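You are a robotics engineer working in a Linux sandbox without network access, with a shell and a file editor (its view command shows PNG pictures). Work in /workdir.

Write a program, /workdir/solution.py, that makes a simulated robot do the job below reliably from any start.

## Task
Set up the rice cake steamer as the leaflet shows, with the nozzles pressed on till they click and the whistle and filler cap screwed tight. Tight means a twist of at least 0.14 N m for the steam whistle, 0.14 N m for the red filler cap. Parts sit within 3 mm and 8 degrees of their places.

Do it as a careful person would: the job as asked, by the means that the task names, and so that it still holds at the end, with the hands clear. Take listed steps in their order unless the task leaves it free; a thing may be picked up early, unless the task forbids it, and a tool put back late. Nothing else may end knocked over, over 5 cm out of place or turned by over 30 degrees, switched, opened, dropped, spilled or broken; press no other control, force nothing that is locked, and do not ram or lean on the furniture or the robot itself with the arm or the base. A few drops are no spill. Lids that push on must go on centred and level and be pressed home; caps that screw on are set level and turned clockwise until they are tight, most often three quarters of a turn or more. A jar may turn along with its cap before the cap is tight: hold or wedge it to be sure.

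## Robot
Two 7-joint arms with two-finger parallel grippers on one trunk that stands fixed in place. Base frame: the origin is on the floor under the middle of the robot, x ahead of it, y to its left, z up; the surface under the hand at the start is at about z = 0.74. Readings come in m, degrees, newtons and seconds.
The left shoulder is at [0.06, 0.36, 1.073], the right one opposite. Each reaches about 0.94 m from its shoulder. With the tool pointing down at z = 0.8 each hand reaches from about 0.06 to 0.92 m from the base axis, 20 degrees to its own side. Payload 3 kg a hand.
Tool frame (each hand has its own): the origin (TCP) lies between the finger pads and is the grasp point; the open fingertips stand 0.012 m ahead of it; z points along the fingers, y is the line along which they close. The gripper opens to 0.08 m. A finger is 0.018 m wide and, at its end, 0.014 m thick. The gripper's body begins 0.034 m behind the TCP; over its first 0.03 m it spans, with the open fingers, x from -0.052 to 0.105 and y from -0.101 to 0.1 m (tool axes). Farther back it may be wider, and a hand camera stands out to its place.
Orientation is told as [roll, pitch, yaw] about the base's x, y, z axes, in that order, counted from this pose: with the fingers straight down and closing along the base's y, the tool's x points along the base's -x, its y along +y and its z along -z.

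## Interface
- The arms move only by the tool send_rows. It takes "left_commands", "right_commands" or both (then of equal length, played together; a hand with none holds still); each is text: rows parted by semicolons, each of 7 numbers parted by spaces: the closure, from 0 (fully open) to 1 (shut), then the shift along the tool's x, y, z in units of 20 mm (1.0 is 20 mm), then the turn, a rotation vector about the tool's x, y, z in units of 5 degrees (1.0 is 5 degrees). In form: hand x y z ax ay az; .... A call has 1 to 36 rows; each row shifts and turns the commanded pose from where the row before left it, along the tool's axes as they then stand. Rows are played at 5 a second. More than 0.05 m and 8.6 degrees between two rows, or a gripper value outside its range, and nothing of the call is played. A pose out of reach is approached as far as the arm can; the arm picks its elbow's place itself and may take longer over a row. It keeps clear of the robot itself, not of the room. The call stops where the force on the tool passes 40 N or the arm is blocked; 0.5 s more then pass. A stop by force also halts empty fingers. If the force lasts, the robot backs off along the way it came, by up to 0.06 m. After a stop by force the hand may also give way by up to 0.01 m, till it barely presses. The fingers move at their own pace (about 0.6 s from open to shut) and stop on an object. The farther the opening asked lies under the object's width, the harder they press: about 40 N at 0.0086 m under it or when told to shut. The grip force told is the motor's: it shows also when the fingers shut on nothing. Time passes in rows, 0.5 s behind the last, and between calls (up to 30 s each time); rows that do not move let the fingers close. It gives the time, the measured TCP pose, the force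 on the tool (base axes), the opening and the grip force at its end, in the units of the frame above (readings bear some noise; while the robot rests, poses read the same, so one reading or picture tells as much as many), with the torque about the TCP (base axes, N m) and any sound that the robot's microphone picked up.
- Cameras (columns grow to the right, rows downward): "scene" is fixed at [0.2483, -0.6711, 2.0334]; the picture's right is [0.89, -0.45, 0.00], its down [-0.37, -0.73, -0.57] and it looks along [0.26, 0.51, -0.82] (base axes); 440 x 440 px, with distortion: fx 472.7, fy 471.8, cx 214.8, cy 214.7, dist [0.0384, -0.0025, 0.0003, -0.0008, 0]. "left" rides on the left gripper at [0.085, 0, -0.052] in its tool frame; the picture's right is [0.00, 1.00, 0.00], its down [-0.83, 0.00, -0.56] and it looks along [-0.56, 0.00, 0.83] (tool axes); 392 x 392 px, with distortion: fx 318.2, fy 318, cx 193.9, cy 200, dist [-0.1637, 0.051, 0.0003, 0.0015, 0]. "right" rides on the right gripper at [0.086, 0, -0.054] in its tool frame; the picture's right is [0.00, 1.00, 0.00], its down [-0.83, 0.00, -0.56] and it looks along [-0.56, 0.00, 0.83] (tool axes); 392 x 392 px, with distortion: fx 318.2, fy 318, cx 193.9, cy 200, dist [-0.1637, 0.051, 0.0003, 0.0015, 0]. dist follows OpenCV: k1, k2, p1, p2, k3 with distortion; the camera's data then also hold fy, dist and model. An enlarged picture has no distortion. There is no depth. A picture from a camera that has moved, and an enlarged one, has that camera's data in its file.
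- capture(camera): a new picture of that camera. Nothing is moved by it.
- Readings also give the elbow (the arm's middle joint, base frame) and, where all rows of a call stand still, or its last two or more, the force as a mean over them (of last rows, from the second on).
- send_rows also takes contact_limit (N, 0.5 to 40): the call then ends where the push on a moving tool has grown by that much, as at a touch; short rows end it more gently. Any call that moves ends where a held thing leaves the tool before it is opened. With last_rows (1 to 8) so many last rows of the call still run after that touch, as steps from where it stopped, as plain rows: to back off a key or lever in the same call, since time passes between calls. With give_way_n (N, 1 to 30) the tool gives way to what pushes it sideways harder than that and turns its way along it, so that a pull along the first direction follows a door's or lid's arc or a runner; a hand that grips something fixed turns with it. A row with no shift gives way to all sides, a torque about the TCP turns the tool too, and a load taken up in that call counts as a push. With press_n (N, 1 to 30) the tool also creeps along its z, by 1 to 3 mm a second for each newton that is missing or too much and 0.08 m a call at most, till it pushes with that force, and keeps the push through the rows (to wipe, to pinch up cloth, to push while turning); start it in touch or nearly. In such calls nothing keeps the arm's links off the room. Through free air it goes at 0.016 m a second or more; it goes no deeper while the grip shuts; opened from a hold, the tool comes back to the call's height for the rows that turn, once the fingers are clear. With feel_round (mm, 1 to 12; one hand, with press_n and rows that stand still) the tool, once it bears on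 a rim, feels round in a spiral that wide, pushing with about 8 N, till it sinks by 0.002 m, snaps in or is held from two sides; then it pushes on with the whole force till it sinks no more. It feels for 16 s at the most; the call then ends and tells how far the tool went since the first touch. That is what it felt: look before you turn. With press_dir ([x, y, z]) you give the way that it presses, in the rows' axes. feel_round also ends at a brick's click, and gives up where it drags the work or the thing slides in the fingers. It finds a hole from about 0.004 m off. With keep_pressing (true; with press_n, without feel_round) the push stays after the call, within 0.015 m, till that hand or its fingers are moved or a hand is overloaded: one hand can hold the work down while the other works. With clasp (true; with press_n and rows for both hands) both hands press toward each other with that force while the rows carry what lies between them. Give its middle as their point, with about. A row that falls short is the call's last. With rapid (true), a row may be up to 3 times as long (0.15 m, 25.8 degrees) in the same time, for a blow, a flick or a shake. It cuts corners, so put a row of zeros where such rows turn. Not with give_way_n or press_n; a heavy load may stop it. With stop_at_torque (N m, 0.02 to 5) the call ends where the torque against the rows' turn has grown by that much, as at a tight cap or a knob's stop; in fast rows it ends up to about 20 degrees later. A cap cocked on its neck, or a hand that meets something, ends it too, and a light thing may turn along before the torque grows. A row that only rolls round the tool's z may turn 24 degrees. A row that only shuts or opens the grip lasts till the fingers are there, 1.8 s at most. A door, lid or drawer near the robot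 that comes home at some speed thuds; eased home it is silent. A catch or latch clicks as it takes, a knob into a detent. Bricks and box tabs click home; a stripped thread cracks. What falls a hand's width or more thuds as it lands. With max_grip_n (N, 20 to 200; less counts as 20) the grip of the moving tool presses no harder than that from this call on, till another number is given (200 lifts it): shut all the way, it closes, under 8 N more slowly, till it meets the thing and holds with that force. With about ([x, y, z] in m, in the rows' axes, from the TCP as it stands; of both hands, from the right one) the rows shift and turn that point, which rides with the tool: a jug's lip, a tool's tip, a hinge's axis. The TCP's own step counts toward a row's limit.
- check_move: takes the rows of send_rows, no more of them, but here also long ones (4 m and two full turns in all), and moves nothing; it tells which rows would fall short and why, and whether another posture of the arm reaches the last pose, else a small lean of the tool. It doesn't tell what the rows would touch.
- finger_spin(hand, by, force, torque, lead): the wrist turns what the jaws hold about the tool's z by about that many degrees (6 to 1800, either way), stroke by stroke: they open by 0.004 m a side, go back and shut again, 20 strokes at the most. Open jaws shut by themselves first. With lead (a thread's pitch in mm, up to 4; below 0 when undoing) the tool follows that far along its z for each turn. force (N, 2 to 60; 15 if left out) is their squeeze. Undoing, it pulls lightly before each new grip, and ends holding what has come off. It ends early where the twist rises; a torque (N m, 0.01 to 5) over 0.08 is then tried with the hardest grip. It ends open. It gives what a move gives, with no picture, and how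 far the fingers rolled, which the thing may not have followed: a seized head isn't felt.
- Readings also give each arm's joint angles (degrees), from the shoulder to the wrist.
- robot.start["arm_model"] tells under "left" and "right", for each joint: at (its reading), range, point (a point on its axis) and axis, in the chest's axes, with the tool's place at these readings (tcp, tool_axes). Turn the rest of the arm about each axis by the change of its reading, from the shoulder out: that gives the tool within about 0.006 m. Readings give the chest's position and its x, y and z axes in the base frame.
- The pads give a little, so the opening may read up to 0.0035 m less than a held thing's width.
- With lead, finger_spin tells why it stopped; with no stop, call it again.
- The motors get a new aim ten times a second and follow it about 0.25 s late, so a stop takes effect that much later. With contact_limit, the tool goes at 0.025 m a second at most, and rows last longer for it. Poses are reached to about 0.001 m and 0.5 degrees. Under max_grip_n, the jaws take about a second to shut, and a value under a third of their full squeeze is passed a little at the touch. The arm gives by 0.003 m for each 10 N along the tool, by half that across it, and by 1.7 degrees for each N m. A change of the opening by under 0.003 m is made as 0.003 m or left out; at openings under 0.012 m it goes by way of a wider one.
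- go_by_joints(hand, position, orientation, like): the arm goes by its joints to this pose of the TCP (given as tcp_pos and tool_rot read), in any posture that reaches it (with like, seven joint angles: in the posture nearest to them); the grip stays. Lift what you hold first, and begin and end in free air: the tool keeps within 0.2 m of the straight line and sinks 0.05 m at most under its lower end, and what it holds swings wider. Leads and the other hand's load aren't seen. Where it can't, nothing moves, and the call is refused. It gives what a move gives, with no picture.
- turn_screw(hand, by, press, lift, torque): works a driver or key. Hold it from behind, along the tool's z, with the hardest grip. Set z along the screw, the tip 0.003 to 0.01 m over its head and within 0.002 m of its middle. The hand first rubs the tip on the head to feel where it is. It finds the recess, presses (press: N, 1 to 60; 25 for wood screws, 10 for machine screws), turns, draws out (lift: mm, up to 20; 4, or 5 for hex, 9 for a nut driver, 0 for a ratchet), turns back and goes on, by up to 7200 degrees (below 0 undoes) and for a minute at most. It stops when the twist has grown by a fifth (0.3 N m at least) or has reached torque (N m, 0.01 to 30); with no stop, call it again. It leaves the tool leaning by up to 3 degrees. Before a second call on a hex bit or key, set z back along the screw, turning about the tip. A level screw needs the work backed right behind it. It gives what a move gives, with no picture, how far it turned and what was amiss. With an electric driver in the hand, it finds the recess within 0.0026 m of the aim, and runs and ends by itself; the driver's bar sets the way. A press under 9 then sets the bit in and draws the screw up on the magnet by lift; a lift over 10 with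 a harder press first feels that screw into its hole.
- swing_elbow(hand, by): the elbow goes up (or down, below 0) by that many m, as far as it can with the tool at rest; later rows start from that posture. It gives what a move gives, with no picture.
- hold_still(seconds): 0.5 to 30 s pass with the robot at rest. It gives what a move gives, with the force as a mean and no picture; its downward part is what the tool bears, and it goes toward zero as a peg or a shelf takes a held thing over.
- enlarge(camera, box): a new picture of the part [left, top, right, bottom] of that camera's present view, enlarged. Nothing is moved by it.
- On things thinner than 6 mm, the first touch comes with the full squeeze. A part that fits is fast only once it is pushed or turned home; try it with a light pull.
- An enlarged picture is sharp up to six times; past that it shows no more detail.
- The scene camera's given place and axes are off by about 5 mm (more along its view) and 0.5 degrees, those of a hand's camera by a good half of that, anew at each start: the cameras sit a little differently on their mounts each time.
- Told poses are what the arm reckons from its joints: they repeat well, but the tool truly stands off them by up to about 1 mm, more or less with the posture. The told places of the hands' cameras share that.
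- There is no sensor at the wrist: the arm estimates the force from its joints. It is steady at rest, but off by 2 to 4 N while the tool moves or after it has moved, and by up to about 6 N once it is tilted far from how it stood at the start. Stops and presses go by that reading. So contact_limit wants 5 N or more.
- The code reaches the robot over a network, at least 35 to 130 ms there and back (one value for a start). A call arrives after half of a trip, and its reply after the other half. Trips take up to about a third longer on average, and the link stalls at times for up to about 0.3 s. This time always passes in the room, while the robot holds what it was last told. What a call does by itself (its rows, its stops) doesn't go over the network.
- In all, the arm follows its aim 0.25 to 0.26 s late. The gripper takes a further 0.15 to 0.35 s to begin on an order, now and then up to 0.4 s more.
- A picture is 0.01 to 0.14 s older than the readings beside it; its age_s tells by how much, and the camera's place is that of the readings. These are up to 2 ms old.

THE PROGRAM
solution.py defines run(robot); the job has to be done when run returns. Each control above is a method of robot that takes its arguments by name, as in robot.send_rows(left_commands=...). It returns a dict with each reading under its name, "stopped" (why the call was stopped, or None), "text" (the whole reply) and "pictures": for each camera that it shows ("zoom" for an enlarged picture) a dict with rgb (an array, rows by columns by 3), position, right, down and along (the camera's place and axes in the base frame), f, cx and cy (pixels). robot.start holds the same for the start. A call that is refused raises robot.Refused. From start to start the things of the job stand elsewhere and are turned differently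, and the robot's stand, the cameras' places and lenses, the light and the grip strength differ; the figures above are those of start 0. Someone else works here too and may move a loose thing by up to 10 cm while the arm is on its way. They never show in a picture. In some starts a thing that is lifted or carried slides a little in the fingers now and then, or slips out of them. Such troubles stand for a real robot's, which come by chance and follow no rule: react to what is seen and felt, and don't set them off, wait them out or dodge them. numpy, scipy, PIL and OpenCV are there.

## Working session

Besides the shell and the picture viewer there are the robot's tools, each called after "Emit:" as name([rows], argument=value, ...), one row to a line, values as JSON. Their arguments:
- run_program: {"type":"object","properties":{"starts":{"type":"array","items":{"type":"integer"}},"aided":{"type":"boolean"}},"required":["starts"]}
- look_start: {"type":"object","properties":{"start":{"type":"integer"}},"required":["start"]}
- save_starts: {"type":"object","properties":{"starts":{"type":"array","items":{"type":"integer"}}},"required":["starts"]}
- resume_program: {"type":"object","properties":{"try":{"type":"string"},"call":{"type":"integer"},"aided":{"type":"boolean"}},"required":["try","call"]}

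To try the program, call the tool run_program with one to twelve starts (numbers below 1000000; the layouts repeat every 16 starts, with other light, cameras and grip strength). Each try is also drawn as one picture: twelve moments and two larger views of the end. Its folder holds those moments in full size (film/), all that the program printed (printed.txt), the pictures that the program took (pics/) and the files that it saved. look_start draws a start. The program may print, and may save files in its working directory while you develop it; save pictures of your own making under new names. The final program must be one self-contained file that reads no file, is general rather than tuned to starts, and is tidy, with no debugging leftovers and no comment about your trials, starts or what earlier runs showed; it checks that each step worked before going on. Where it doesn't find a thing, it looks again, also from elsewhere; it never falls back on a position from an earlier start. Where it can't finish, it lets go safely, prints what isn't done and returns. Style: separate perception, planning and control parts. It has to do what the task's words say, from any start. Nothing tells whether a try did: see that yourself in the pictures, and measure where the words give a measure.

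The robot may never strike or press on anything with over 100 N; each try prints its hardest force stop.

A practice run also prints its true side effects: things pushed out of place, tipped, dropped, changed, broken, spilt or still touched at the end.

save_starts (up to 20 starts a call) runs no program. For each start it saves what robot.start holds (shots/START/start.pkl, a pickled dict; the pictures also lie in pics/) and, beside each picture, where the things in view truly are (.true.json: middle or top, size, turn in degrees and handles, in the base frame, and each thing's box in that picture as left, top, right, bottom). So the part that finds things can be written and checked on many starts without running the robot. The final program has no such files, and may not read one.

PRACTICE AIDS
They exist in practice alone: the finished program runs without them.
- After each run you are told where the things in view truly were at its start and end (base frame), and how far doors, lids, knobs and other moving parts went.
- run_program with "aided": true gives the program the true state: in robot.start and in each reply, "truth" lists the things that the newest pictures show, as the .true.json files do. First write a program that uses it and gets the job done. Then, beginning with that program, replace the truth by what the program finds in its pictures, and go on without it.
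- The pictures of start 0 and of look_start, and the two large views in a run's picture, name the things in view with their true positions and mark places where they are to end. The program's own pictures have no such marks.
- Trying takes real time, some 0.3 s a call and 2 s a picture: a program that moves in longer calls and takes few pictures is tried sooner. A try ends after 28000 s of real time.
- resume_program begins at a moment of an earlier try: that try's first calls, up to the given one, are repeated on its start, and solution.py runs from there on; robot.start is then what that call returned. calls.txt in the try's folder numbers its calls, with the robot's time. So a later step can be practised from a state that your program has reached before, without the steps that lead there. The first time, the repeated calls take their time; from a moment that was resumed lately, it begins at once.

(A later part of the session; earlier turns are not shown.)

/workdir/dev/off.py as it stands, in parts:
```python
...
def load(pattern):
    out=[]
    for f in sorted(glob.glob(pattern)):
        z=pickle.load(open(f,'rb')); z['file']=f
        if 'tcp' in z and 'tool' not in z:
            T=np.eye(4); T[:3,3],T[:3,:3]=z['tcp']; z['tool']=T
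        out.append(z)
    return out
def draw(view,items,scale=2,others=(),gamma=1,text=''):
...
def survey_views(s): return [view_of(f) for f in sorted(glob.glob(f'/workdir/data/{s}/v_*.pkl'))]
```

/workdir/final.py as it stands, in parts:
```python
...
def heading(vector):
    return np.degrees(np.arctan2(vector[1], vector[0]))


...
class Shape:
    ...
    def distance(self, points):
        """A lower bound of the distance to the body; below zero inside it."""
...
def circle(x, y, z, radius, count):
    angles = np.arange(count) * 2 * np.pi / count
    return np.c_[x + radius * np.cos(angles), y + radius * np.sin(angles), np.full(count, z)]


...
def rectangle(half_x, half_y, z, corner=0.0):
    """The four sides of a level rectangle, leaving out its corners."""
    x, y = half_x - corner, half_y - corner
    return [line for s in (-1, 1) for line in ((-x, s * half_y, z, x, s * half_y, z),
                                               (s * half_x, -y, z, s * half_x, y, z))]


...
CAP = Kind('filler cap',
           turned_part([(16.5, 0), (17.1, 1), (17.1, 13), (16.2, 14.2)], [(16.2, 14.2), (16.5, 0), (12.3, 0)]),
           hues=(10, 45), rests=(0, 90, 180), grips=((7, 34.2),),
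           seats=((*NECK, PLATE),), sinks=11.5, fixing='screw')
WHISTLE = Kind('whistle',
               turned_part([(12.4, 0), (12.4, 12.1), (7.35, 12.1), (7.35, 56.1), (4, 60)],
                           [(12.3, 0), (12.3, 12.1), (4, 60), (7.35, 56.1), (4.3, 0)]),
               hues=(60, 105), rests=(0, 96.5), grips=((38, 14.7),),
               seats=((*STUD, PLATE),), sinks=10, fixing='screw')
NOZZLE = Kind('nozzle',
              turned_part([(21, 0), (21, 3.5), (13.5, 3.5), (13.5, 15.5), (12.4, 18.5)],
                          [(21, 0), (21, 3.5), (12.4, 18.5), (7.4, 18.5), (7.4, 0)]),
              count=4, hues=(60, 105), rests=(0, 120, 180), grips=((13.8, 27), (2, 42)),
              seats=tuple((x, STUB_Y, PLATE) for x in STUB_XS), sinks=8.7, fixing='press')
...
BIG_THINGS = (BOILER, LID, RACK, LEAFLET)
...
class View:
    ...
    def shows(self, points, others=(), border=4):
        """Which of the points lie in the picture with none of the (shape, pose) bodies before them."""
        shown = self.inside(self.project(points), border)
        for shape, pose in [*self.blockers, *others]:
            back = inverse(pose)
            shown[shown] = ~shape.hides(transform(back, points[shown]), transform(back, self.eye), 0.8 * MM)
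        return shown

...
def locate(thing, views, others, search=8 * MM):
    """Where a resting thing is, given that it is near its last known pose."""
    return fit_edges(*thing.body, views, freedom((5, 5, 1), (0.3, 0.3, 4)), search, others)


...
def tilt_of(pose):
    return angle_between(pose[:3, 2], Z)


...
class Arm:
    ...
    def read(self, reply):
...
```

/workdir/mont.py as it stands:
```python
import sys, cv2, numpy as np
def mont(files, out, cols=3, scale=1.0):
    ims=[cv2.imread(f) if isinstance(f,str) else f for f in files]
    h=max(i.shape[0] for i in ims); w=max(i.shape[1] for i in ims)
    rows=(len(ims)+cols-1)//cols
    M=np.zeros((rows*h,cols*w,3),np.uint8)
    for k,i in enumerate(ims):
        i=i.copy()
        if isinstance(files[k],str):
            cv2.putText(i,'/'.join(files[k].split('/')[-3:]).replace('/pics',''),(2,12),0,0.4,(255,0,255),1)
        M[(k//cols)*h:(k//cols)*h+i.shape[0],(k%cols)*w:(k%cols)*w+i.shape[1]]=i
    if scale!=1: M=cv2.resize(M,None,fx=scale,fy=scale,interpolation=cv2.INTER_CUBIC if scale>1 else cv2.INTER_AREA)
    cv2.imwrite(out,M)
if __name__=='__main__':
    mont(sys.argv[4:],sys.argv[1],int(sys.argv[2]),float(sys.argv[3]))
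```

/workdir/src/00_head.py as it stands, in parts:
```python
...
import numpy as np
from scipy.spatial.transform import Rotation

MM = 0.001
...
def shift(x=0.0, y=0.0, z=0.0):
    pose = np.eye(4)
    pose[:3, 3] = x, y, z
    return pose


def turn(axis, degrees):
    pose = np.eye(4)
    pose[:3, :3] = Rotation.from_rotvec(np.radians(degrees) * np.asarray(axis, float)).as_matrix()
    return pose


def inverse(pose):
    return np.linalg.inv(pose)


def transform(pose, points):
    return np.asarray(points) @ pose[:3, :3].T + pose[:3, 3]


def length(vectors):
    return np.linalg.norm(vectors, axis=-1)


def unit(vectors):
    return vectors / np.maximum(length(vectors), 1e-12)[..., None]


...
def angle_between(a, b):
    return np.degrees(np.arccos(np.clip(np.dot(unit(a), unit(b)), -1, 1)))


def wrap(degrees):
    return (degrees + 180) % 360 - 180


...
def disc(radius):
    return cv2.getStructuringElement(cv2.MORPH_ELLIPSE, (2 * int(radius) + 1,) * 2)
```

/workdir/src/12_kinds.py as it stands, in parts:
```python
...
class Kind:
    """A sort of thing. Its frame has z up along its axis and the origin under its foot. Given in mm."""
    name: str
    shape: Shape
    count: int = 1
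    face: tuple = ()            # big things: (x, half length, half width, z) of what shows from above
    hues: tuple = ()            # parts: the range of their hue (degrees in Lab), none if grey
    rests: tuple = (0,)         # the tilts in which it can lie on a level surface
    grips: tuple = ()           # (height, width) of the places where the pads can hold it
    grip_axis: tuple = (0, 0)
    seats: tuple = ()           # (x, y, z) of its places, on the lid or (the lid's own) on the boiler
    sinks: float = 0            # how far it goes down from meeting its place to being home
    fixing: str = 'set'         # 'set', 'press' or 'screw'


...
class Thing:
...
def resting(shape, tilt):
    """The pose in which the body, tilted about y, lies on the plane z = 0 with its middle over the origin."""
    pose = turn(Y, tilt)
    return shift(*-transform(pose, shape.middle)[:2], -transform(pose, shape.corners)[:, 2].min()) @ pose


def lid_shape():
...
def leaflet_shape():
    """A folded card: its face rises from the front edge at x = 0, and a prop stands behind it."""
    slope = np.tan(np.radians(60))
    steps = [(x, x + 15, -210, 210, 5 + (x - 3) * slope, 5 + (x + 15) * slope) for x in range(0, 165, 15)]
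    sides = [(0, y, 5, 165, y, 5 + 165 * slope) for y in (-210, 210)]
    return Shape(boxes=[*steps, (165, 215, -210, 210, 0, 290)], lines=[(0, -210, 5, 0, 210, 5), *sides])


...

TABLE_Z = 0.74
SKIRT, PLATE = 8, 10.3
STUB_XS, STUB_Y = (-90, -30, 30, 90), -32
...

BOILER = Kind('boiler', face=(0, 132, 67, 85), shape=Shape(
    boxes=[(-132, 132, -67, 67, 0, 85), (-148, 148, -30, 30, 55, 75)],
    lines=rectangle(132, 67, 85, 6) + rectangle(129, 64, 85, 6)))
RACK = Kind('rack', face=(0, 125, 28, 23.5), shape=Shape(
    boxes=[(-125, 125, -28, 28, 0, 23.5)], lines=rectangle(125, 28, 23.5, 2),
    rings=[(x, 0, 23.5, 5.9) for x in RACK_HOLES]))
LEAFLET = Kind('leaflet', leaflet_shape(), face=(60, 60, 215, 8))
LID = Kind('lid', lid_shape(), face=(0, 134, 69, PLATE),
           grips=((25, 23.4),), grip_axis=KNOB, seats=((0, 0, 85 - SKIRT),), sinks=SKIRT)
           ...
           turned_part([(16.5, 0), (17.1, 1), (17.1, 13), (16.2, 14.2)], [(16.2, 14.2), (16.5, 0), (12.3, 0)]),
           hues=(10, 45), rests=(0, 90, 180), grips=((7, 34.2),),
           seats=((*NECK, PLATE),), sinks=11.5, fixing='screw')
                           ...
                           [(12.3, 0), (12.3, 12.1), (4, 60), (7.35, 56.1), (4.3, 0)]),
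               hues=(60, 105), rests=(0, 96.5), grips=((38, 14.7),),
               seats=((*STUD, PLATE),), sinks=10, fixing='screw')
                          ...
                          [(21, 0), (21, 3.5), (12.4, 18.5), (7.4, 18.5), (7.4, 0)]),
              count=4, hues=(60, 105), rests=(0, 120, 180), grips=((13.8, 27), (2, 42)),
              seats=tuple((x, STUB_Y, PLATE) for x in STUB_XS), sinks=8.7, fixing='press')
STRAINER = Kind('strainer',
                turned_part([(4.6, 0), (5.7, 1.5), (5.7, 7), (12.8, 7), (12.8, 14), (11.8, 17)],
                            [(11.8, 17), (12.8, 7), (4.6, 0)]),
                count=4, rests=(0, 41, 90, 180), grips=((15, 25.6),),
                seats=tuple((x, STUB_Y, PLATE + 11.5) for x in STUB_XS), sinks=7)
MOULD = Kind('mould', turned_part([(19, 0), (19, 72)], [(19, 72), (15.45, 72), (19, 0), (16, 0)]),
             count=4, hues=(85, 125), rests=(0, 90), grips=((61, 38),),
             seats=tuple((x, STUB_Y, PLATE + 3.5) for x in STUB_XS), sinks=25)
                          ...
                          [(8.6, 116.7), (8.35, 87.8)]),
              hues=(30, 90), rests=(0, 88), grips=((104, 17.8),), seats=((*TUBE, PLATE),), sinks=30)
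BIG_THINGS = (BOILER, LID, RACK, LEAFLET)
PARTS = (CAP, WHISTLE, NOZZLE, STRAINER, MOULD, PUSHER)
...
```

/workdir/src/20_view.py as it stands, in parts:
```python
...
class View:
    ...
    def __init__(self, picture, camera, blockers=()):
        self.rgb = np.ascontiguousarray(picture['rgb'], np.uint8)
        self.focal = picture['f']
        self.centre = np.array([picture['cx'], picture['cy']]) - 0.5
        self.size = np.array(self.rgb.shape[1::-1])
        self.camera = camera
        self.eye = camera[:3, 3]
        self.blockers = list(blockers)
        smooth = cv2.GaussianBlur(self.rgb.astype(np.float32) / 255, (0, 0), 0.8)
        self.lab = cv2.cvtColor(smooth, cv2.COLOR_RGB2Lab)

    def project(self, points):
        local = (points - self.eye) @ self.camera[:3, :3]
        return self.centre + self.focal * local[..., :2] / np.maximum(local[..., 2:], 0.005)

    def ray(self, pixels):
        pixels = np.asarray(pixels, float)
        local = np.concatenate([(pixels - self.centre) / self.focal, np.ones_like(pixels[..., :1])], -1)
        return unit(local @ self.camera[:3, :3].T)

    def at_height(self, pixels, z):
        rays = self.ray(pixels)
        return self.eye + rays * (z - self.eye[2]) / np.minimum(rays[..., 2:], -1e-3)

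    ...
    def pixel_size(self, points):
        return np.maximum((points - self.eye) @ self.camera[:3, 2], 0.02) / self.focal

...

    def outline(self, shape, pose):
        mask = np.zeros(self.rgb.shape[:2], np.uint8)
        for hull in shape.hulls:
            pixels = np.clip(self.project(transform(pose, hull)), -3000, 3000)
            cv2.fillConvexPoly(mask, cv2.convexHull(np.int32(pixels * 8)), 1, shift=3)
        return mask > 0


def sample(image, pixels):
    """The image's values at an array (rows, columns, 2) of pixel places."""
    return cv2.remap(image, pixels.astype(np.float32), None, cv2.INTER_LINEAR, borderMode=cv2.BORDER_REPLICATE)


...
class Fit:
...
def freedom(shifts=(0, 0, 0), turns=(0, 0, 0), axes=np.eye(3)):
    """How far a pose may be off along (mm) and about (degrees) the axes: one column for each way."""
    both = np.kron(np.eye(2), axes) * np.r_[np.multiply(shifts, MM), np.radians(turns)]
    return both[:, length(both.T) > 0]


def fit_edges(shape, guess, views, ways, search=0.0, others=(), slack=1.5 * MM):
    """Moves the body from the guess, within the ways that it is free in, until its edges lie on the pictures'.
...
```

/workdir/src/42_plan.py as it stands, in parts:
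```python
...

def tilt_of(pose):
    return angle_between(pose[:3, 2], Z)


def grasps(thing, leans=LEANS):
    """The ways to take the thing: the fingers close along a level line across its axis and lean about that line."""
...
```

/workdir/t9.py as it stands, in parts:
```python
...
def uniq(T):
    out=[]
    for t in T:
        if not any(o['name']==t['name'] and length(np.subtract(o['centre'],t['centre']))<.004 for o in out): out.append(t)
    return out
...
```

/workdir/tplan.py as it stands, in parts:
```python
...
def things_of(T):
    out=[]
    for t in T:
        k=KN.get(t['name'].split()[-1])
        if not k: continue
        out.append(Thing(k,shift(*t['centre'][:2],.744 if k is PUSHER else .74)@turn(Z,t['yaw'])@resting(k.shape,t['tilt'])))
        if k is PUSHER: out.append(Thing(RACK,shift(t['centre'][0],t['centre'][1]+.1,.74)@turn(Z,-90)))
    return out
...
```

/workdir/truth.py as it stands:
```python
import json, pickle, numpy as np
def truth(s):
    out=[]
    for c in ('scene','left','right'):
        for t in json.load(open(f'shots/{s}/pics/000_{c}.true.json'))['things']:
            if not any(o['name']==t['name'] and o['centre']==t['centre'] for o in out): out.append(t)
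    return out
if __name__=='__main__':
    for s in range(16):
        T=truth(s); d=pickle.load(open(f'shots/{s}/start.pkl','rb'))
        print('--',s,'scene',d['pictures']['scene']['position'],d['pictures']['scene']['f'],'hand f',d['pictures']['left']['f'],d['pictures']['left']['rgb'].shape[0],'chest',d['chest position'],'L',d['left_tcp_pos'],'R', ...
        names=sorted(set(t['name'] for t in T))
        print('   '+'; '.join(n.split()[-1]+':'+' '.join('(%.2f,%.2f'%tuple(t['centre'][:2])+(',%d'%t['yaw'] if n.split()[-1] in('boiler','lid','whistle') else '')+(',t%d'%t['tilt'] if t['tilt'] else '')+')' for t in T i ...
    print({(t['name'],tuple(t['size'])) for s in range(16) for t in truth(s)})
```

```bash
cd /workdir; python3 - <<'EOF'
import re
s=open('src/12_kinds.py').read()
s=s.replace("""    shape: Shape
    count: int = 1
""","""    shape: Shape
    tint: tuple
""").replace("    hues: tuple = ()            # parts: the range of their hue (degrees in Lab), none if grey\n","")
s=s.replace("TABLE_Z = 0.74\n","""# Tints: the lowest and highest log(green / red), log(green / blue) and brightness.
GREEN = ((0.25, 0.0, 0), (2.0, 2.0, 1))
STEEL = ((-0.22, -0.3, 0), (0.2, 0.3, 1))
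SILVER = ((-0.2, -0.25, 0.27), (0.2, 0.3, 1))
BRASS = ((-0.8, 0.6, 0.12), (0.15, 4.0, 1))
BAMBOO = ((-0.35, 0.35, 0.08), (0.15, 1.4, 1))
WOOD = ((-0.8, 0.2, 0.08), (-0.25, 1.0, 1))
RED = ((-4.0, -0.3, 0.15), (-0.8, 0.5, 1))

TABLE_Z = 0.74
""")
s=s.replace("Kind('boiler', face","Kind('boiler', tint=STEEL, face").replace("Kind('rack', face","Kind('rack', tint=WOOD, face").replace("leaflet_shape(), face","leaflet_shape(), STEEL, face").replace("lid_shape(), face","lid_shape(), STEEL, face")
s=s.replace("hues=(10, 45)","RED").replace("count=4, hues=(60, 105)","BRASS").replace("hues=(60, 105)","BRASS").replace("count=4, rests=(0, 41","SILVER, rests=(0, 41").replace("count=4, hues=(85, 125)","BAMBOO").replace("hues=(30, 90)","WOOD").replace("23.5)], lines=rectangle(125, 28, 23.5, 2)","24)], lines=rectangle(125, 28, 24, 2)").replace("(0, 125, 28, 23.5)","(0, 125, 28, 24)").replace("(x, 0, 23.5, 5.9)","(x, 0, 24, 5.9)")
open('src/12_kinds.py','w').write(s)
s=open('src/20_view.py').read()
s=s.replace("""        self.lab = cv2.cvtColor(smooth, cv2.COLOR_RGB2Lab)
""","""        self.lab = cv2.cvtColor(smooth, cv2.COLOR_RGB2Lab)
        self.masks = {}

    def has(self, tint):
        \"\"\"Which pixels are of the tint.\"\"\"
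        if not self.masks:
            red, green, blue = cv2.split(cv2.GaussianBlur(self.rgb.astype(np.float32) / 255, (0, 0), 1.2) + 0.03)
            tints = cv2.merge([np.log(green / red), np.log(green / blue), np.minimum(np.maximum(red, green) - 0.03, 1)])
            self.masks = {each: cv2.inRange(tints, *np.array(each, float)) > 0 for each in TINTS}
        return self.masks[tint]
""")
s=s.replace('''    def outline(self, shape, pose):
        mask = np.zeros(self.rgb.shape[:2], np.uint8)
        for hull in shape.hulls:
            pixels = np.clip(self.project(transform(pose, hull)), -3000, 3000)
            cv2.fillConvexPoly(mask, cv2.convexHull(np.int32(pixels * 8)), 1, shift=3)
        return mask > 0
''','''    def outline(self, shape, pose, corner=0, size=None):
        """The pixels that the body covers, in the whole picture or in a square window of it."""
        mask = np.zeros((size, size) if size else self.rgb.shape[:2], np.uint8)
        for hull in shape.hulls:
            pixels = np.clip(self.project(transform(pose, hull)) - corner, -3000, 3000)
            cv2.fillConvexPoly(mask, cv2.convexHull(np.int32(pixels * 8)), 1, shift=3)
        return mask
''')
open('src/20_view.py','w').write(s)
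s=open('src/12_kinds.py').read()
s=s.replace("(-0.8, 0.5, 1))\n","(-0.8, 0.5, 1))\nTINTS = (GREEN, STEEL, SILVER, BRASS, BAMBOO, WOOD, RED)\n")
open('src/12_kinds.py','w').write(s)
EOF
cat > src/30_find.py <<'EOF'
def bodies(things, *left_out):
    return [thing.body for thing in things if thing not in left_out]


def find_table(views):
    """The outline of the green table top."""
    points = []
    for view in views:
        green = cv2.morphologyEx(np.uint8(view.has(GREEN)), cv2.MORPH_OPEN, disc(4))
        for contour in cv2.findContours(green, cv2.RETR_EXTERNAL, cv2.CHAIN_APPROX_SIMPLE)[0]:
            if cv2.contourArea(contour) > 0.05 * green.size:
                points.extend(view.at_height(contour[:, 0], TABLE_Z)[:, :2])
    return cv2.convexHull(np.float32(points))[:, 0].astype(float) if points else None


def unblocked(view):
    blocked = sum(view.outline(*body) for body in view.blockers)
    return cv2.dilate(blocked, disc(5)) == 0


def big_guesses(kind, views, table, foot):
    """The poses, with the foot at that height, at which a big thing's top best covers a patch of its tint."""
    cell, (ahead, half_x, half_y, top) = 4 * MM, np.multiply(kind.face, MM)
    corner = table.min(0) - 0.05
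    places = corner + cell * np.stack(np.indices(np.int32((np.ptp(table, axis=0) + 0.1) / cell)), -1)
    votes = np.zeros((*places.shape[:2], 2))
    for view in views:
        pixels = view.project(np.dstack([places, np.full(places.shape[:2], foot + top)]))
        layers = np.dstack([view.has(kind.tint), unblocked(view)]).astype(np.uint8)
        tinted, free = np.moveaxis(sample(layers, pixels), 2, 0) * view.inside(pixels)
        votes += np.dstack([tinted * free, free])
    on_table = cv2.fillConvexPoly(np.zeros(places.shape[:2]), np.int32((table - corner) / cell)[:, ::-1].copy(), 1)
    patches = np.float32(on_table * votes[..., 0] / (votes[..., 1] + 0.01))
    offsets = cell * (np.stack(np.indices((121, 121)), -1) - 60)
    best, yaws = np.full(patches.shape, -1.0), np.zeros(patches.shape)
    for yaw in range(0, 180, 2):
        beyond = (np.abs(offsets @ turn(Z, yaw)[:2, :2]) - (half_x, half_y)).max(2)
        inside, around = beyond < 0, (beyond > 0) & (beyond < 14 * MM)
        score = cv2.filter2D(patches, -1, inside / inside.sum() - around / around.sum(), borderType=cv2.BORDER_CONSTANT)
        yaws[score > best], best = yaw, np.maximum(best, score)
    for _ in range(3):
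        peak = np.unravel_index(best.argmax(), best.shape)
        for yaw in yaws[peak], yaws[peak] + 180:
            yield shift(*places[peak], foot) @ turn(Z, yaw) @ shift(-ahead)
        best[length(places - places[peak]) < 0.06] = -1


def find_big(kind, views, table, others, feet=(0,)):
    """A big thing with its foot at one of the heights (mm) over the table, or None."""
    best = Fit(None)
    sway = 3 if kind is LID else 0
    for foot in feet:
        for guess in big_guesses(kind, views, table, TABLE_Z + foot * MM):
            fit = fit_edges(kind.shape, guess, views, freedom((9, 9, 0), (0, 0, 3)), 14 * MM, others, 4 * MM)
            fit = fit_edges(kind.shape, fit.pose, views, freedom((3, 3, 3), (sway, sway, 1)), 0, others, 3 * MM)
            best = max(best, fit, key=lambda each: each.support * min(each.count, 200))
            if best.support > 0.85 and best.count > 200:
                return Thing(kind, best.pose)
    return Thing(kind, best.pose) if best.support > 0.55 else None


def odd_spots(view, table, things):
    """The (pixel, tints) of the patches on the table that have a part's tint and belong to none of the things."""
    free = np.zeros(view.rgb.shape[:2], np.uint8)
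    places = view.at_height(np.stack(np.indices(free.shape)[::-1], -1)[::8, ::8], TABLE_Z)[..., :2]
    sides = unit(np.roll(table, -1, 0) - table)[:, ::-1] * (-1, 1)
    on_table = (places @ sides.T - np.sum(table * sides, 1)).min(2) > 15 * MM
    free = unblocked(view) & (cv2.resize(np.uint8(on_table), free.shape[::-1], interpolation=cv2.INTER_NEAREST) > 0)
    for thing in things:
        covered = cv2.dilate(view.outline(*thing.body), disc(2 + 2 * MM / view.pixel_size(thing.middle))) > 0
        free &= ~covered if thing.kind is LEAFLET else ~(covered & view.has(thing.kind.tint))
    tints = {kind.tint for kind in PARTS}
    pixel = view.pixel_size(view.at_height(view.size / 2, TABLE_Z))
    odd = np.uint8(free & np.any([view.has(tint) for tint in tints], 0))
    depth = cv2.distanceTransform(cv2.morphologyEx(odd, cv2.MORPH_CLOSE, disc(1.5 * MM / pixel)), cv2.DIST_L2, 5)
    count, labels = cv2.connectedComponents(np.uint8(depth > 2 * MM / pixel))
    spots = []
    for label, box in enumerate(find_objects(labels), 1):
        patch = labels[box] == label
        if depth[box][patch].max() > 3.5 * MM / pixel:
            middle = np.mean(np.nonzero(patch), 1) + (box[0].start, box[1].start)
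            present = [tint for tint in tints if view.has(tint)[box][patch].mean() > 0.2]
            spots.append(Spot(view, middle[::-1], patch.sum() * pixel ** 2, present, free))
    return spots


@dataclass
class Spot:
    view: View
    pixel: np.ndarray
    area: float
    tints: list
    free: np.ndarray    # the view's pixels that no known thing accounts for


def floors_under(spot, things):
    """The heights of the surfaces on which what shows at the spot may rest."""
    floors = [TABLE_Z]
    for thing in things:
        top = transform(thing.pose, thing.kind.shape.corners)[:, 2].max()
        if thing.kind.face:
            top = thing.pose[2, 3] + thing.kind.face[3] * MM
        points = np.array([spot.view.at_height(spot.pixel, top + rise) - rise * Z for rise in (0.005, 0.04)])
        near = thing.kind.shape.distance(transform(inverse(thing.pose), points)).min() < 15 * MM
        if near and min(abs(top - floor) for floor in floors) > 10 * MM:
            floors.append(top)
    return floors


def part_guesses(spot, kinds, things):
    """The (kind, pose) of the parts whose outlines best cover the spot."""
    view, guesses = spot.view, []
    pixel = view.pixel_size(view.at_height(spot.pixel, TABLE_Z))
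    for kind in (kind for kind in kinds if kind.tint in spot.tints):
        half = int(1.4 * kind.shape.radius / pixel)
        play = int((0.7 * kind.shape.radius + 8 * MM) / pixel)
        corner = np.int32(spot.pixel) - half
        evidence = np.float32(view.has(kind.tint) & spot.free) - (0.4 if kind is STRAINER else 1) * view.has(GREEN)
        window = cv2.warpAffine(np.float32(evidence), np.c_[np.eye(2), play - corner], (2 * (half + play),) * 2)
        for floor, tilt in itertools.product(floors_under(spot, things), kind.rests):
            rest, tried = resting(kind.shape, tilt), []
            height = floor + transform(rest, kind.shape.middle)[2]
            for bearing in range(0, 360, 15) if tilt % 180 else (0,):
                def posed(at):
                    return shift(*view.at_height(at, height)[:2], floor) @ turn(Z, bearing) @ rest

                outline = np.float32(view.outline(kind.shape, posed(spot.pixel), corner, 2 * half))
                _, score, _, place = cv2.minMaxLoc(cv2.matchTemplate(window, outline, cv2.TM_CCORR))
                tried.append((score - 0.15 * outline.sum(), kind, posed(spot.pixel + place - play)))
            guesses += sorted(tried, key=lambda guess: -guess[0])[:2]
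    return [guess[1:] for guess in sorted(guesses, key=lambda guess: -guess[0])[:7] if guess[0] > 0]


def confirm(kind, guess, view, views, things):
    """Fits a part, guessed from one view, to all the views. Gives how sure that is (0 to 1), and the pose."""
    others = bodies(things)
    fit = fit_edges(kind.shape, guess, [view], freedom((4, 4, 0), (0, 0, 8)), 5 * MM, others, 2 * MM)
    if fit.support < 0.4:
        return 0, guess
    along = unit(fit.pose[:3, 3] - view.eye)
    across = unit(np.cross(along, X))
    ways = np.c_[freedom((3, 1, 1), axes=np.c_[along, across, np.cross(along, across)]), freedom(turns=(1, 1, 5))]
    fit = fit_edges(kind.shape, fit.pose, views, ways, 12 * MM, others)
    corners = transform(fit.pose, kind.shape.corners)
    gaps = [corners[:, 2].min() - TABLE_Z]
    gaps += [max(shape.distance(transform(inverse(pose), corners)).min(), 0) for shape, pose in others if gaps[0] > 0]
    afloat = np.abs(gaps).min() / (8 * MM)
    return fit.support * fit.count / (fit.count + 8) * np.exp(-afloat ** 2), fit.pose


def find_parts(views, table, things):
    """The loose parts that the views show besides the known things."""
    things, known = list(things), len(things)
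    for least in 0.7, 0.6, 0.5:
        spots = [spot for view in views for spot in odd_spots(view, table, things)]
        fresh = []
        for spot in sorted(spots, key=lambda spot: (not spot.view.inside(spot.pixel, 40), -spot.area)):
            wanted = [kind for kind in PARTS if sum(thing.kind is kind for thing in things) < len(kind.seats)]
            if not wanted:
                return things[known:]
            rays = [(np.cross(spot.view.ray(spot.pixel), thing.middle - spot.view.eye), thing) for thing in fresh]
            if any(length(miss) < thing.kind.shape.radius for miss, thing in rays):
                continue
            best = least, None
            for kind, guess in part_guesses(spot, wanted, things):
                sureness, pose = confirm(kind, guess, spot.view, views, things)
                best = max(best, (sureness, Thing(kind, pose)), key=lambda each: each[0])
                if sureness > 0.88:
                    break
            if best[1]:
                things.append(best[1])
                fresh.append(best[1])
    return things[known:]
EOF
sed -i 's/^from scipy.spatial.transform/from scipy.ndimage import find_objects\nfrom scipy.spatial.transform/' src/00_head.py
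cat > tfind.py <<'EOF'
from t9 import *
log=[]
_c=sol.confirm
def confirm2(kind,guess,*a):
    r=_c(kind,guess,*a); log.append((kind,tilt_of(guess),r[0],r[1])); return r
sol.confirm=confirm2
def do(s,show=False):
    T=uniq(pickle.load(open(f'data/{s}/truth.pkl','rb'))); t0=time.process_time(); V=survey_views(s); table=find_table(V); th=[]; log.clear(); out=[]
    for k in (LEAFLET,LID,BOILER,RACK):
        t=find_big(k,V,table,bodies(th)); out.append('%s %.2f'%(k.name[:3],locate(t,V,bodies(th),0).support) if t else k.name+' NONE')
        if t: th.append(t)
    t1=time.process_time(); th+=find_parts(V,table,th); t2=time.process_time(); worst=0
    pickle.dump((table,[(t.kind.name,t.pose) for t in th]),open(f'data/{s}/found.pkl','wb'))
    for t in things_of(T):
        if t.kind is RACK: continue
        c=[o for o in th if o.kind is t.kind]; o=min(c,key=lambda o:length(o.middle-t.middle),default=None)
        d=length((o.middle-t.middle)[:2])/MM if o else 999; a=angle_between(o.pose[:3,2],t.pose[:3,2]) if o else 0
        if t.kind is LID and o: a=angle_between(o.pose[:3,0],t.pose[:3,0])
        if tilt_of(t.pose)>5 and o: a=abs(tilt_of(o.pose)-tilt_of(t.pose))
        if d>4 or a>4: out.append('BAD %s d%.0f a%.0f'%(t.kind.name,d,a))
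    m=[]
    for o in th[4:]:
        mine=[l[2] for l in log if l[3] is o.pose][0]; riv=max([l[2] for l in log if length(transform(l[3],l[0].shape.middle)-o.middle)<.02 and (l[0] is not o.kind or angle_between(l[3][:3,2],o.pose[:3,2])>20)],default=0); m.append((mine-riv,mine,riv,o.kind.name))
    print(s,len(th),'%.1f+%.1fs'%(t1-t0,t2-t1),len(log),*out,'| margin %.2f %.2f %.2f %s'%min(m),'| low %.2f %s'%min((a[1],a[3]) for a in m))
    if show: mont([draw(v,bodies(th),1) for v in V],'tmp/a.png',4,.5)
if __name__=='__main__':
    for s in map(int,sys.argv[1:]): do(s,len(sys.argv)==2)
EOF
(python3 tfind.py 16 17 18 19 20 21 22 23 > tmp/o1 2>&1 &) ; python3 tfind.py 24 25 26 27 28 29 30 31 > tmp/o2 2>&1; sleep 8; cat tmp/o1 tmp/o2
```

```text
16 19 5.1+11.3s 166 lea 0.58 lid 0.75 boi 0.87 rac 0.83 | margin -0.00 0.68 0.69 strainer | low 0.57 filler cap
17 18 3.3+9.2s 146 leaflet NONE lid 0.89 boi 0.85 rac 0.94 | margin 0.11 0.75 0.65 strainer | low 0.57 whistle
18 18 4.6+27.3s 399 lea 0.77 lid 0.90 boi 0.75 rac 0.79 BAD strainer d2 a180 BAD filler cap d999 a0 | margin 0.01 0.60 0.59 strainer | low 0.55 pusher
19 19 4.8+13.7s 248 lea 0.83 lid 0.72 boi 0.82 rac 0.89 | margin 0.06 0.67 0.61 strainer | low 0.52 whistle
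20 19 3.1+7.0s 109 lea 0.84 lid 0.87 boi 0.92 rac 0.94 | margin 0.13 0.75 0.63 strainer | low 0.53 filler cap
21 18 2.7+10.4s 160 lea 0.97 lid 0.89 boi 0.92 rac 0.86 BAD filler cap d999 a0 | margin 0.01 0.78 0.77 strainer | low 0.57 whistle
22 19 4.0+16.3s 273 lea 0.90 lid 0.76 boi 0.87 rac 0.94 BAD strainer d1 a179 | margin 0.08 0.74 0.65 strainer | low 0.57 filler cap
23 19 4.6+16.0s 266 lea 0.92 lid 0.70 boi 0.78 rac 0.87 | margin 0.03 0.68 0.65 strainer | low 0.58 whistle
24 19 4.6+16.6s 175 lea 0.90 lid 0.86 boi 0.84 rac 0.85 | margin 0.09 0.76 0.67 strainer | low 0.57 whistle
25 19 4.0+13.6s 206 lea 0.71 lid 0.91 boi 0.77 rac 0.90 | margin 0.04 0.74 0.69 strainer | low 0.52 whistle
26 18 4.7+14.3s 192 lea 0.67 lid 0.82 boi 0.91 rac 0.78 BAD whistle d999 a0 | margin 0.02 0.69 0.67 strainer | low 0.51 filler cap
27 19 5.0+15.3s 204 lea 0.61 lid 0.85 boi 0.82 rac 0.91 BAD strainer d2 a90 BAD strainer d6 a179 | margin -0.03 0.60 0.63 strainer | low 0.53 whistle
28 19 3.9+11.2s 154 lea 0.81 lid 0.77 boi 0.85 rac 0.92 | margin 0.11 0.59 0.49 filler cap | low 0.59 whistle
29 17 4.6+20.4s 276 lea 0.91 lid 0.79 boi 0.79 rac 0.86 BAD whistle d999 a0 | margin -0.03 0.60 0.64 strainer | low 0.59 nozzle
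30 19 4.6+12.3s 168 lea 0.87 lid 0.74 boi 0.87 rac 0.90 | margin 0.15 0.85 0.70 strainer | low 0.61 whistle
31 19 4.3+14.3s 219 lea 0.72 lid 0.89 boi 0.72 rac 0.85 | margin 0.03 0.67 0.64 strainer | low 0.50 whistle
```

```bash
cd /workdir; cat > t10.py <<'EOF'
from t9 import *
ims=[]
for s,k,i in((18,CAP,0),(26,WHISTLE,0),(27,STRAINER,0),(22,STRAINER,0),(28,STRAINER,2),(29,NOZZLE,0)):
    T=things_of(uniq(pickle.load(open(f'data/{s}/truth.pkl','rb')))); V=survey_views(s); t=[t for t in T if t.kind is k][i]
    if s==27: t.pose[2,3]+=.014
    f=fit_edges(k.shape,t.pose,V,freedom((4,4,3),(0,0,8)),.004,bodies(T,t)); row=[]
    for v in V:
        if v.shows(t.middle[None],(),20)[0]:
            g=fit_edges(k.shape,f.pose,[v],freedom((2,2,0)),.002,bodies(T,t))
            c=v.project(t.middle); im=draw(v,[(k.shape,f.pose)],3); im=cv2.getRectSubPix(im,(250,250),tuple(c*3)); cv2.putText(im,'%.2f %.2f %.1f'%(f.support,g.support,length(g.pose[:3,3]-f.pose[:3,3])/MM),(3,14),0,.45,(255,255,255)); row.append(im)
    ims+=(row+[row[0]*0]*3)[:3]
mont(ims,'tmp/a.png',6,1)
EOF
python3 t10.py; python3 mont.py tmp/b.png 4 .8 runs/005_start0/z*strainer_under.png runs/005_start0/z013_strainer.png runs/005_start0/z*cap_under.png runs/005_start0/z*nozzle_under.png
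```

```text
(no output)
```

View /workdir/tmp/a.png

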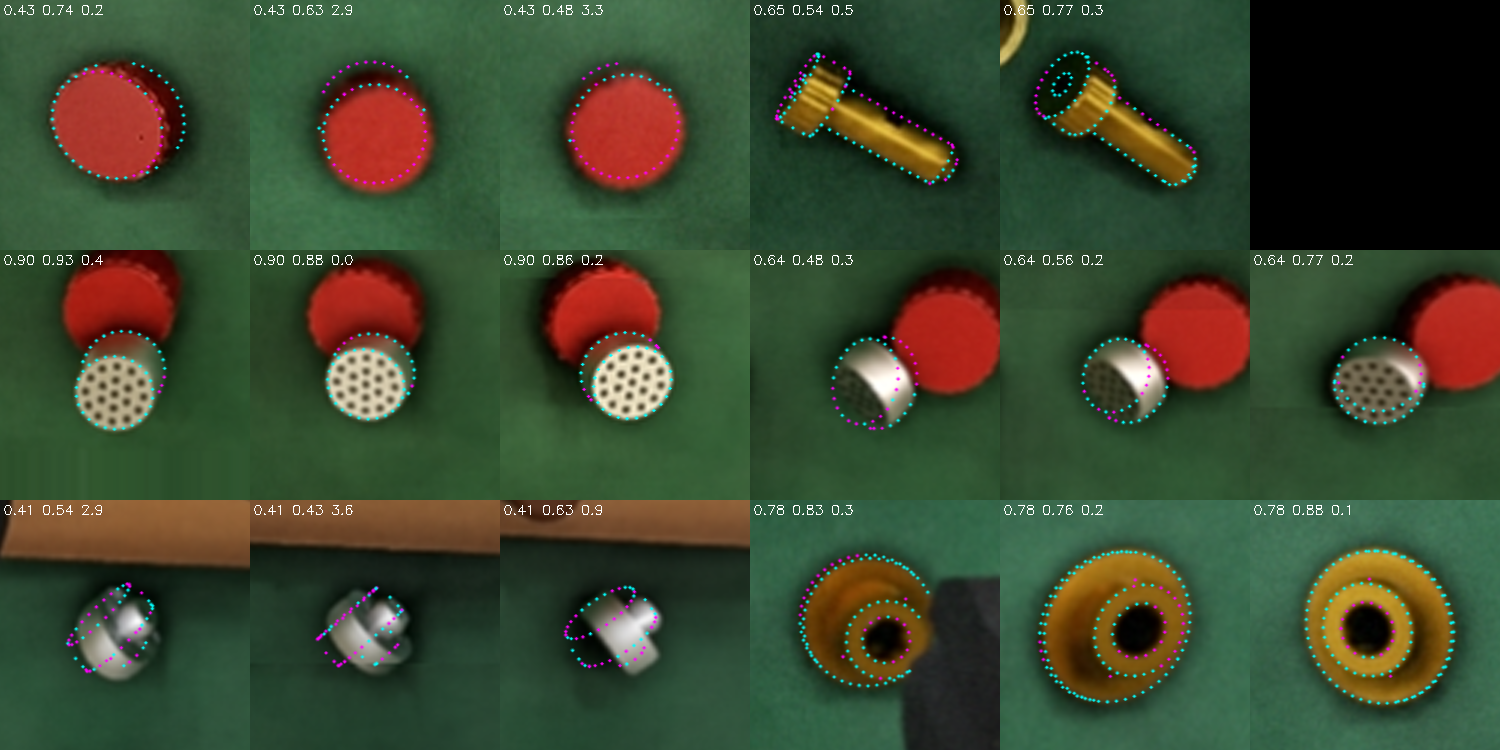

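View /workdir/tmp/b.png

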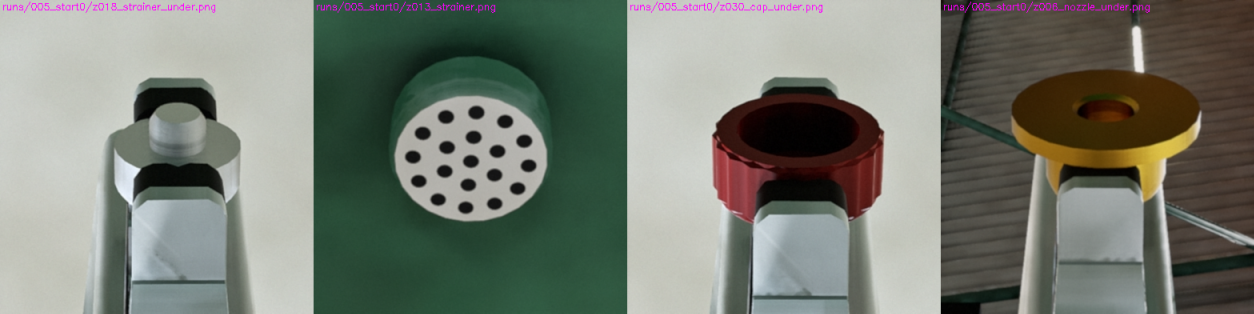

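```bash
cd /workdir; python3 - <<'EOF'
s=open('src/30_find.py').read()
a=s.index('def odd_spots')
s=s[:a]+'''@dataclass
class Spot:
    """A patch of a view that has the tint of a part."""
    view: View
    pixel: np.ndarray
    area: float
    tints: list


def dottedness(view, pose):
    """How clearly a strainer at the pose shows its ring of twelve holes; a half if they face away."""
    if unit(view.eye - pose[:3, 3]) @ pose[:3, 2] < 0.35:
        return 0.5
    ring = transform(pose, circle(0, 0, 17 * MM, 9.2 * MM, 72))
    power = np.abs(np.fft.rfft(sample(view.lab, view.project(ring)[None])[0, :, 0])) ** 2
    return min(1.3 * power[11:14].sum() / (power[3:].sum() + 3000), 1)


class PartFinder:
    """Accounts for what the views show on the table, part by part."""

    def __init__(self, views, table, things):
        self.views, self.things = views, []
        self.unexplained = {view: unblocked(view) & self.over_table(view, table) for view in views}
        for thing in things:
            self.add(thing)

    @staticmethod
    def over_table(view, table):
        places = view.at_height(np.stack(np.indices(view.size[::-1])[::-1], -1)[::8, ::8], TABLE_Z)[..., :2]
        inward = unit(np.roll(table, -1, 0) - table)[:, ::-1] * (-1, 1)
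        inside = (places @ inward.T - np.sum(table * inward, 1)).min(2) > 15 * MM
        return cv2.resize(np.uint8(inside), tuple(view.size), interpolation=cv2.INTER_NEAREST) > 0

    def add(self, thing):
        self.things.append(thing)
        for view in self.views:
            covered = cv2.dilate(view.outline(*thing.body), disc(min(3 * MM / view.pixel_size(thing.middle), 12))) > 0
            self.unexplained[view] &= ~covered if thing.kind is LEAFLET else ~(covered & view.has(thing.kind.tint))

    def spots(self, view):
        tints = {kind.tint for kind in PARTS}
        pixel = view.pixel_size(view.at_height(view.size / 2, TABLE_Z))
        odd = np.uint8(self.unexplained[view] & np.any([view.has(tint) for tint in tints], 0))
        depth = cv2.distanceTransform(cv2.morphologyEx(odd, cv2.MORPH_CLOSE, disc(1.6 * MM / pixel)), cv2.DIST_L2, 5)
        labels = cv2.connectedComponents(np.uint8(depth > 2 * MM / pixel))[1]
        for label, box in enumerate(find_objects(labels), 1):
            patch = labels[box] == label
            if depth[box][patch].max() > 3.5 * MM / pixel:
                middle = np.mean(np.nonzero(patch), 1) + (box[0].start, box[1].start)
                present = [tint for tint in tints if view.has(tint)[box][patch].mean() > 0.2]
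                yield Spot(view, middle[::-1], patch.sum() * pixel ** 2, present)

    def floors_under(self, spot):
        """The heights of the surfaces on which what shows at the spot may rest."""
        floors = [TABLE_Z]
        for thing in self.things:
            top = transform(thing.pose, thing.kind.shape.corners)[:, 2].max()
            if thing.kind.face:
                top = thing.pose[2, 3] + thing.kind.face[3] * MM
            points = np.array([spot.view.at_height(spot.pixel, top + rise) - rise * Z for rise in (0.005, 0.04)])
            near = thing.kind.shape.distance(transform(inverse(thing.pose), points)).min() < 15 * MM
            if near and min(abs(top - floor) for floor in floors) > 8 * MM:
                floors.append(top)
        return floors

    def guesses(self, spot, kinds):
        """The parts whose outlines best cover the spot."""
        view, guesses = spot.view, []
        floors = self.floors_under(spot)
        pixel = view.pixel_size(view.at_height(spot.pixel, max(floors)))
        for kind in (kind for kind in kinds if kind.tint in spot.tints):
            half, play = int(1.3 * kind.shape.radius / pixel), int((0.7 * kind.shape.radius + 8 * MM) / pixel)
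            corner = np.int32(spot.pixel) - half
            tinted, free, green = (window(mask, corner - play, 2 * (half + play))
                                   for mask in (view.has(kind.tint), self.unexplained[view], view.has(GREEN)))
            evidence = np.float32(tinted * free - 0.4 * green - 0.15)
            for floor, tilt in itertools.product(floors, kind.rests):
                rest, tried = resting(kind.shape, tilt), []
                height = floor + transform(rest, kind.shape.middle)[2]
                for bearing in range(0, 360, 15) if tilt % 180 else (0,):
                    pose = shift(*view.at_height(spot.pixel, height)[:2], floor) @ turn(Z, bearing) @ rest
                    outline = np.float32(view.outline(kind.shape, pose, corner, 2 * half))
                    _, score, _, place = cv2.minMaxLoc(cv2.matchTemplate(evidence, outline, cv2.TM_CCORR))
                    moved = view.at_height(spot.pixel + place - play, height) - view.at_height(spot.pixel, height)
                    tried.append((score, Thing(kind, shift(*moved) @ pose)))
                peaks = [tried[i] for i in range(len(tried)) if tried[i][0] >= max(
                    tried[(i + step) % len(tried)][0] for step in (-2, -1, 1, 2))]
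                guesses += sorted(peaks, key=lambda guess: -guess[0])[:2]
        guesses.sort(key=lambda guess: -guess[0] * (1.3 if tilt_of(guess[1].pose) < 1 else 1))
        return [thing for score, thing in guesses[:10] if score > 0.5 * guesses[0][0] > 0]

    def likeness(self, kind, fit, view):
        """How much the view looks like the part at the fitted pose, from 0 to 1."""
        middle = transform(fit.pose, kind.shape.middle)
        pixel = view.pixel_size(middle)
        half = int((1.3 * kind.shape.radius + 5 * MM) / pixel)
        corner = np.int32(view.project(middle)) - half
        tinted, free, green = (window(mask, corner, 2 * half)
                               for mask in (view.has(kind.tint), self.unexplained[view], view.has(GREEN)))
        away = cv2.distanceTransform(1 - view.outline(kind.shape, fit.pose, corner, 2 * half), cv2.DIST_L2, 3)
        inside, around = away == 0, (away > 1.5) & (away < 1.5 + 3 * MM / pixel)
        filled = (1 - green[inside].mean()) * min((tinted * free)[inside].sum() / (0.3 * free[inside].sum() + 1), 1)
        dots = 0.55 + 0.6 * dottedness(view, fit.pose) if kind is STRAINER else 1
        return np.sqrt(fit.support * filled) * (1 - (tinted * free)[around].mean()) * dots

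    def confirm(self, guess, first):
        """Fits a part, guessed from one view, to all the views. Gives how sure that is, and the part."""
        kind, others = guess.kind, bodies(self.things)
        level = unit(np.cross(Z, guess.pose[:3, 2] + 1e-6 * X))
        sway = 5 if 1 < tilt_of(guess.pose) < 179 else 0
        ways = freedom((4, 4, 0), (0, sway, 2 * sway), np.c_[np.cross(level, Z), level, Z])
        fits = {first: fit_edges(*guess.body, [first], ways, 5 * MM, others, 2 * MM)}
        found = Thing(kind, fits[first].pose)
        if fits[first].count < 15 or self.likeness(kind, fits[first], first) < 0.35:
            return 0, found
        for view in self.views:
            if view is not first and view.shows(found.middle[None], others, 20)[0]:
                fits[view] = fit_edges(*found.body, [view], freedom((4, 4, 0)), 6 * MM, others)
        normal, pull, rays = np.outer(Z, Z) / 4, np.zeros(3), []
        for view, fit in fits.items():
            ray = unit(found.middle - view.eye)
            rays.append((np.eye(3) - np.outer(ray, ray), fit.pose[:3, 3] - found.pose[:3, 3]))
            normal, pull = normal + rays[-1][0], pull + rays[-1][0] @ rays[-1][1]
        move = np.linalg.solve(normal, pull)
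        scatter = np.mean([length(across @ (offset - move)) ** 2 for across, offset in rays]) / (8 * MM) ** 2
        likeness = np.average([self.likeness(kind, fit, view) for view, fit in fits.items()],
                              weights=[fit.count for fit in fits.values()])
        return likeness * np.exp(-scatter), Thing(kind, shift(*move) @ found.pose)

    def find(self):
        """The parts that show besides the known things."""
        known = len(self.things)
        for least in 0.65, 0.55, 0.45:
            spots = [spot for view in self.views for spot in self.spots(view)]
            before = len(self.things)
            for spot in sorted(spots, key=lambda spot: (not spot.view.inside(spot.pixel, 40), -spot.area)):
                wanted = [kind for kind in PARTS if sum(thing.kind is kind for thing in self.things) < len(kind.seats)]
                if any(length(np.cross(spot.view.ray(spot.pixel), thing.middle - spot.view.eye)) < thing.kind.shape.radius
                       for thing in self.things[before:]):
                    continue
                best = least, None
                for guess in self.guesses(spot, wanted) if wanted else ():
                    best = max(best, self.confirm(guess, spot.view), key=lambda each: each[0])
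                    if best[0] > 0.8:
                        break
                if best[1]:
                    self.add(best[1])
        return self.things[known:]
'''
s=s.replace('''def big_guesses(''','''def window(mask, corner, size):
    return cv2.warpAffine(mask.view(np.uint8), np.c_[np.eye(2), -corner], (size, size), flags=cv2.INTER_NEAREST)


def big_guesses(''')
s=s.replace('''            best = max(best, fit, key=lambda each: each.support * min(each.count, 200))
            if best.support > 0.85''','''            singly = [fit_edges(kind.shape, fit.pose, [view], freedom((2, 2, 1), (0, 0, 0.3)), 0, others, 3 * MM)
                      for view in views]
            fit.support = sum(each.support * each.count for each in singly) / (sum(each.count for each in singly) + 20)
            best = max(best, fit, key=lambda each: each.support)
            if best.support > 0.85''').replace(" and best.count > 200:",":")
open('src/30_find.py','w').write(s)
s=open('src/42_plan.py').read()
t='''def tilt_of(pose):
    return angle_between(pose[:3, 2], Z)


'''
open('src/42_plan.py','w').write(s.replace(t,''))
s=open('src/00_head.py').read()
open('src/00_head.py','w').write(s.replace('def wrap(',t+'def wrap('))
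s=open('tfind.py').read()
s=s.replace("""_c=sol.confirm
def confirm2(kind,guess,*a):
    r=_c(kind,guess,*a); log.append((kind,tilt_of(guess),r[0],r[1])); return r
sol.confirm=confirm2""","""_c=PartFinder.confirm
def confirm2(self,guess,v):
    r=_c(self,guess,v); log.append((guess.kind,tilt_of(guess.pose),r[0],r[1].pose)); return r
PartFinder.confirm=confirm2""").replace("find_parts(V,table,th)","PartFinder(V,table,th).find()")
open('tfind.py','w').write(s)
EOF
cat > both.sh <<'EOF'
export OMP_NUM_THREADS=1 OPENBLAS_NUM_THREADS=1
python3 $1 16 17 18 19 20 21 22 23 > tmp/o1 2>&1 &
python3 $1 24 25 26 27 28 29 30 31 > tmp/o2 2>&1; wait; cat tmp/o1 tmp/o2
EOF
bash both.sh tfind.py
```

```text
16 19 3.7+4.9s 41 lea 0.58 lid 0.75 boi 0.87 rac 0.83 BAD pusher d89 a85 | margin -0.20 0.77 0.97 pusher | low 0.65 whistle
17 19 3.8+2.0s 28 lea 0.52 lid 0.89 boi 0.85 rac 0.94 | margin 0.15 0.78 0.64 filler cap | low 0.74 whistle
18 19 3.3+5.1s 53 lea 0.77 lid 0.90 boi 0.75 rac 0.79 BAD strainer d2 a180 | margin 0.04 0.75 0.71 strainer | low 0.56 whistle
19 19 4.7+3.3s 43 lea 0.83 lid 0.72 boi 0.82 rac 0.89 BAD pusher d22 a88 | margin 0.11 0.63 0.53 pusher | low 0.63 pusher
20 19 3.9+2.1s 29 lea 0.84 lid 0.87 boi 0.92 rac 0.94 | margin 0.11 0.76 0.65 filler cap | low 0.61 pusher
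21 19 3.2+3.7s 47 lea 0.97 lid 0.89 boi 0.92 rac 0.86 BAD pusher d25 a89 | margin 0.11 0.60 0.49 whistle | low 0.60 whistle
22 19 3.7+3.8s 77 lea 0.90 lid 0.76 boi 0.87 rac 0.94 BAD strainer d1 a53 | margin 0.00 0.61 0.61 strainer | low 0.61 strainer
23 19 3.6+2.4s 36 lea 0.92 lid 0.70 boi 0.78 rac 0.87 | margin 0.17 0.68 0.51 whistle | low 0.68 whistle
24 19 3.8+2.4s 27 lea 0.90 lid 0.86 boi 0.85 rac 0.85 | margin 0.23 0.72 0.49 whistle | low 0.69 pusher
25 19 3.1+2.3s 36 lea 0.71 lid 0.91 boi 0.77 rac 0.90 | margin 0.15 0.78 0.64 filler cap | low 0.67 whistle
26 19 3.2+1.8s 25 lea 0.67 lid 0.82 boi 0.91 rac 0.79 BAD whistle d2 a5 | margin 0.11 0.72 0.62 filler cap | low 0.72 whistle
27 19 3.6+2.4s 39 lea 0.61 lid 0.85 boi 0.82 rac 0.91 BAD pusher d11 a87 | margin 0.01 0.74 0.72 filler cap | low 0.66 whistle
28 19 3.1+3.8s 85 lea 0.81 lid 0.77 boi 0.85 rac 0.92 | margin 0.09 0.79 0.70 filler cap | low 0.68 pusher
29 19 3.5+3.3s 35 lea 0.91 lid 0.79 boi 0.78 rac 0.86 BAD strainer d5 a180 BAD pusher d90 a86 | margin -0.18 0.77 0.95 pusher | low 0.69 filler cap
30 19 3.6+2.5s 33 lea 0.87 lid 0.74 boi 0.87 rac 0.90 BAD whistle d3 a4 | margin 0.22 0.67 0.44 whistle | low 0.67 whistle
31 19 3.4+2.2s 33 lea 0.72 lid 0.89 boi 0.72 rac 0.85 | margin 0.27 0.76 0.49 whistle | low 0.73 pusher
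```

```bash
cd /workdir
cat > t10.py <<'EOF'
from t9 import *
ims=[]
KK={k.name:k for k in (*BIG_THINGS,*PARTS)}
for s in (16,17,27,26):
    table,th=pickle.load(open(f'data/{s}/found.pkl','rb')); th=[Thing(KK[n],p) for n,p in th]; V=survey_views(s); print(th[0].pose[:3,3],heading(th[0].pose[:3,0]),table.min(0),table.max(0))
    ims+=[draw(V[i],bodies(th),1)[250:] for i in (1,5)]
mont(ims,'tmp/a.png',2,.7)
EOF
python3 t10.py
```

```text
[0.849 0.055 0.74 ] 1.349215680388403 [ 0.207 -0.55 ] [1.077 0.749]
[0.909 0.125 0.741] 0.8245952016940582 [ 0.257 -0.501] [1.127 0.797]
[0.852 0.066 0.74 ] 4.349044473504807 [ 0.208 -0.552] [1.08  0.746]
[ 0.859 -0.008  0.74 ] 0.13318333229796805 [ 0.209 -0.65 ] [1.079 0.649]
```

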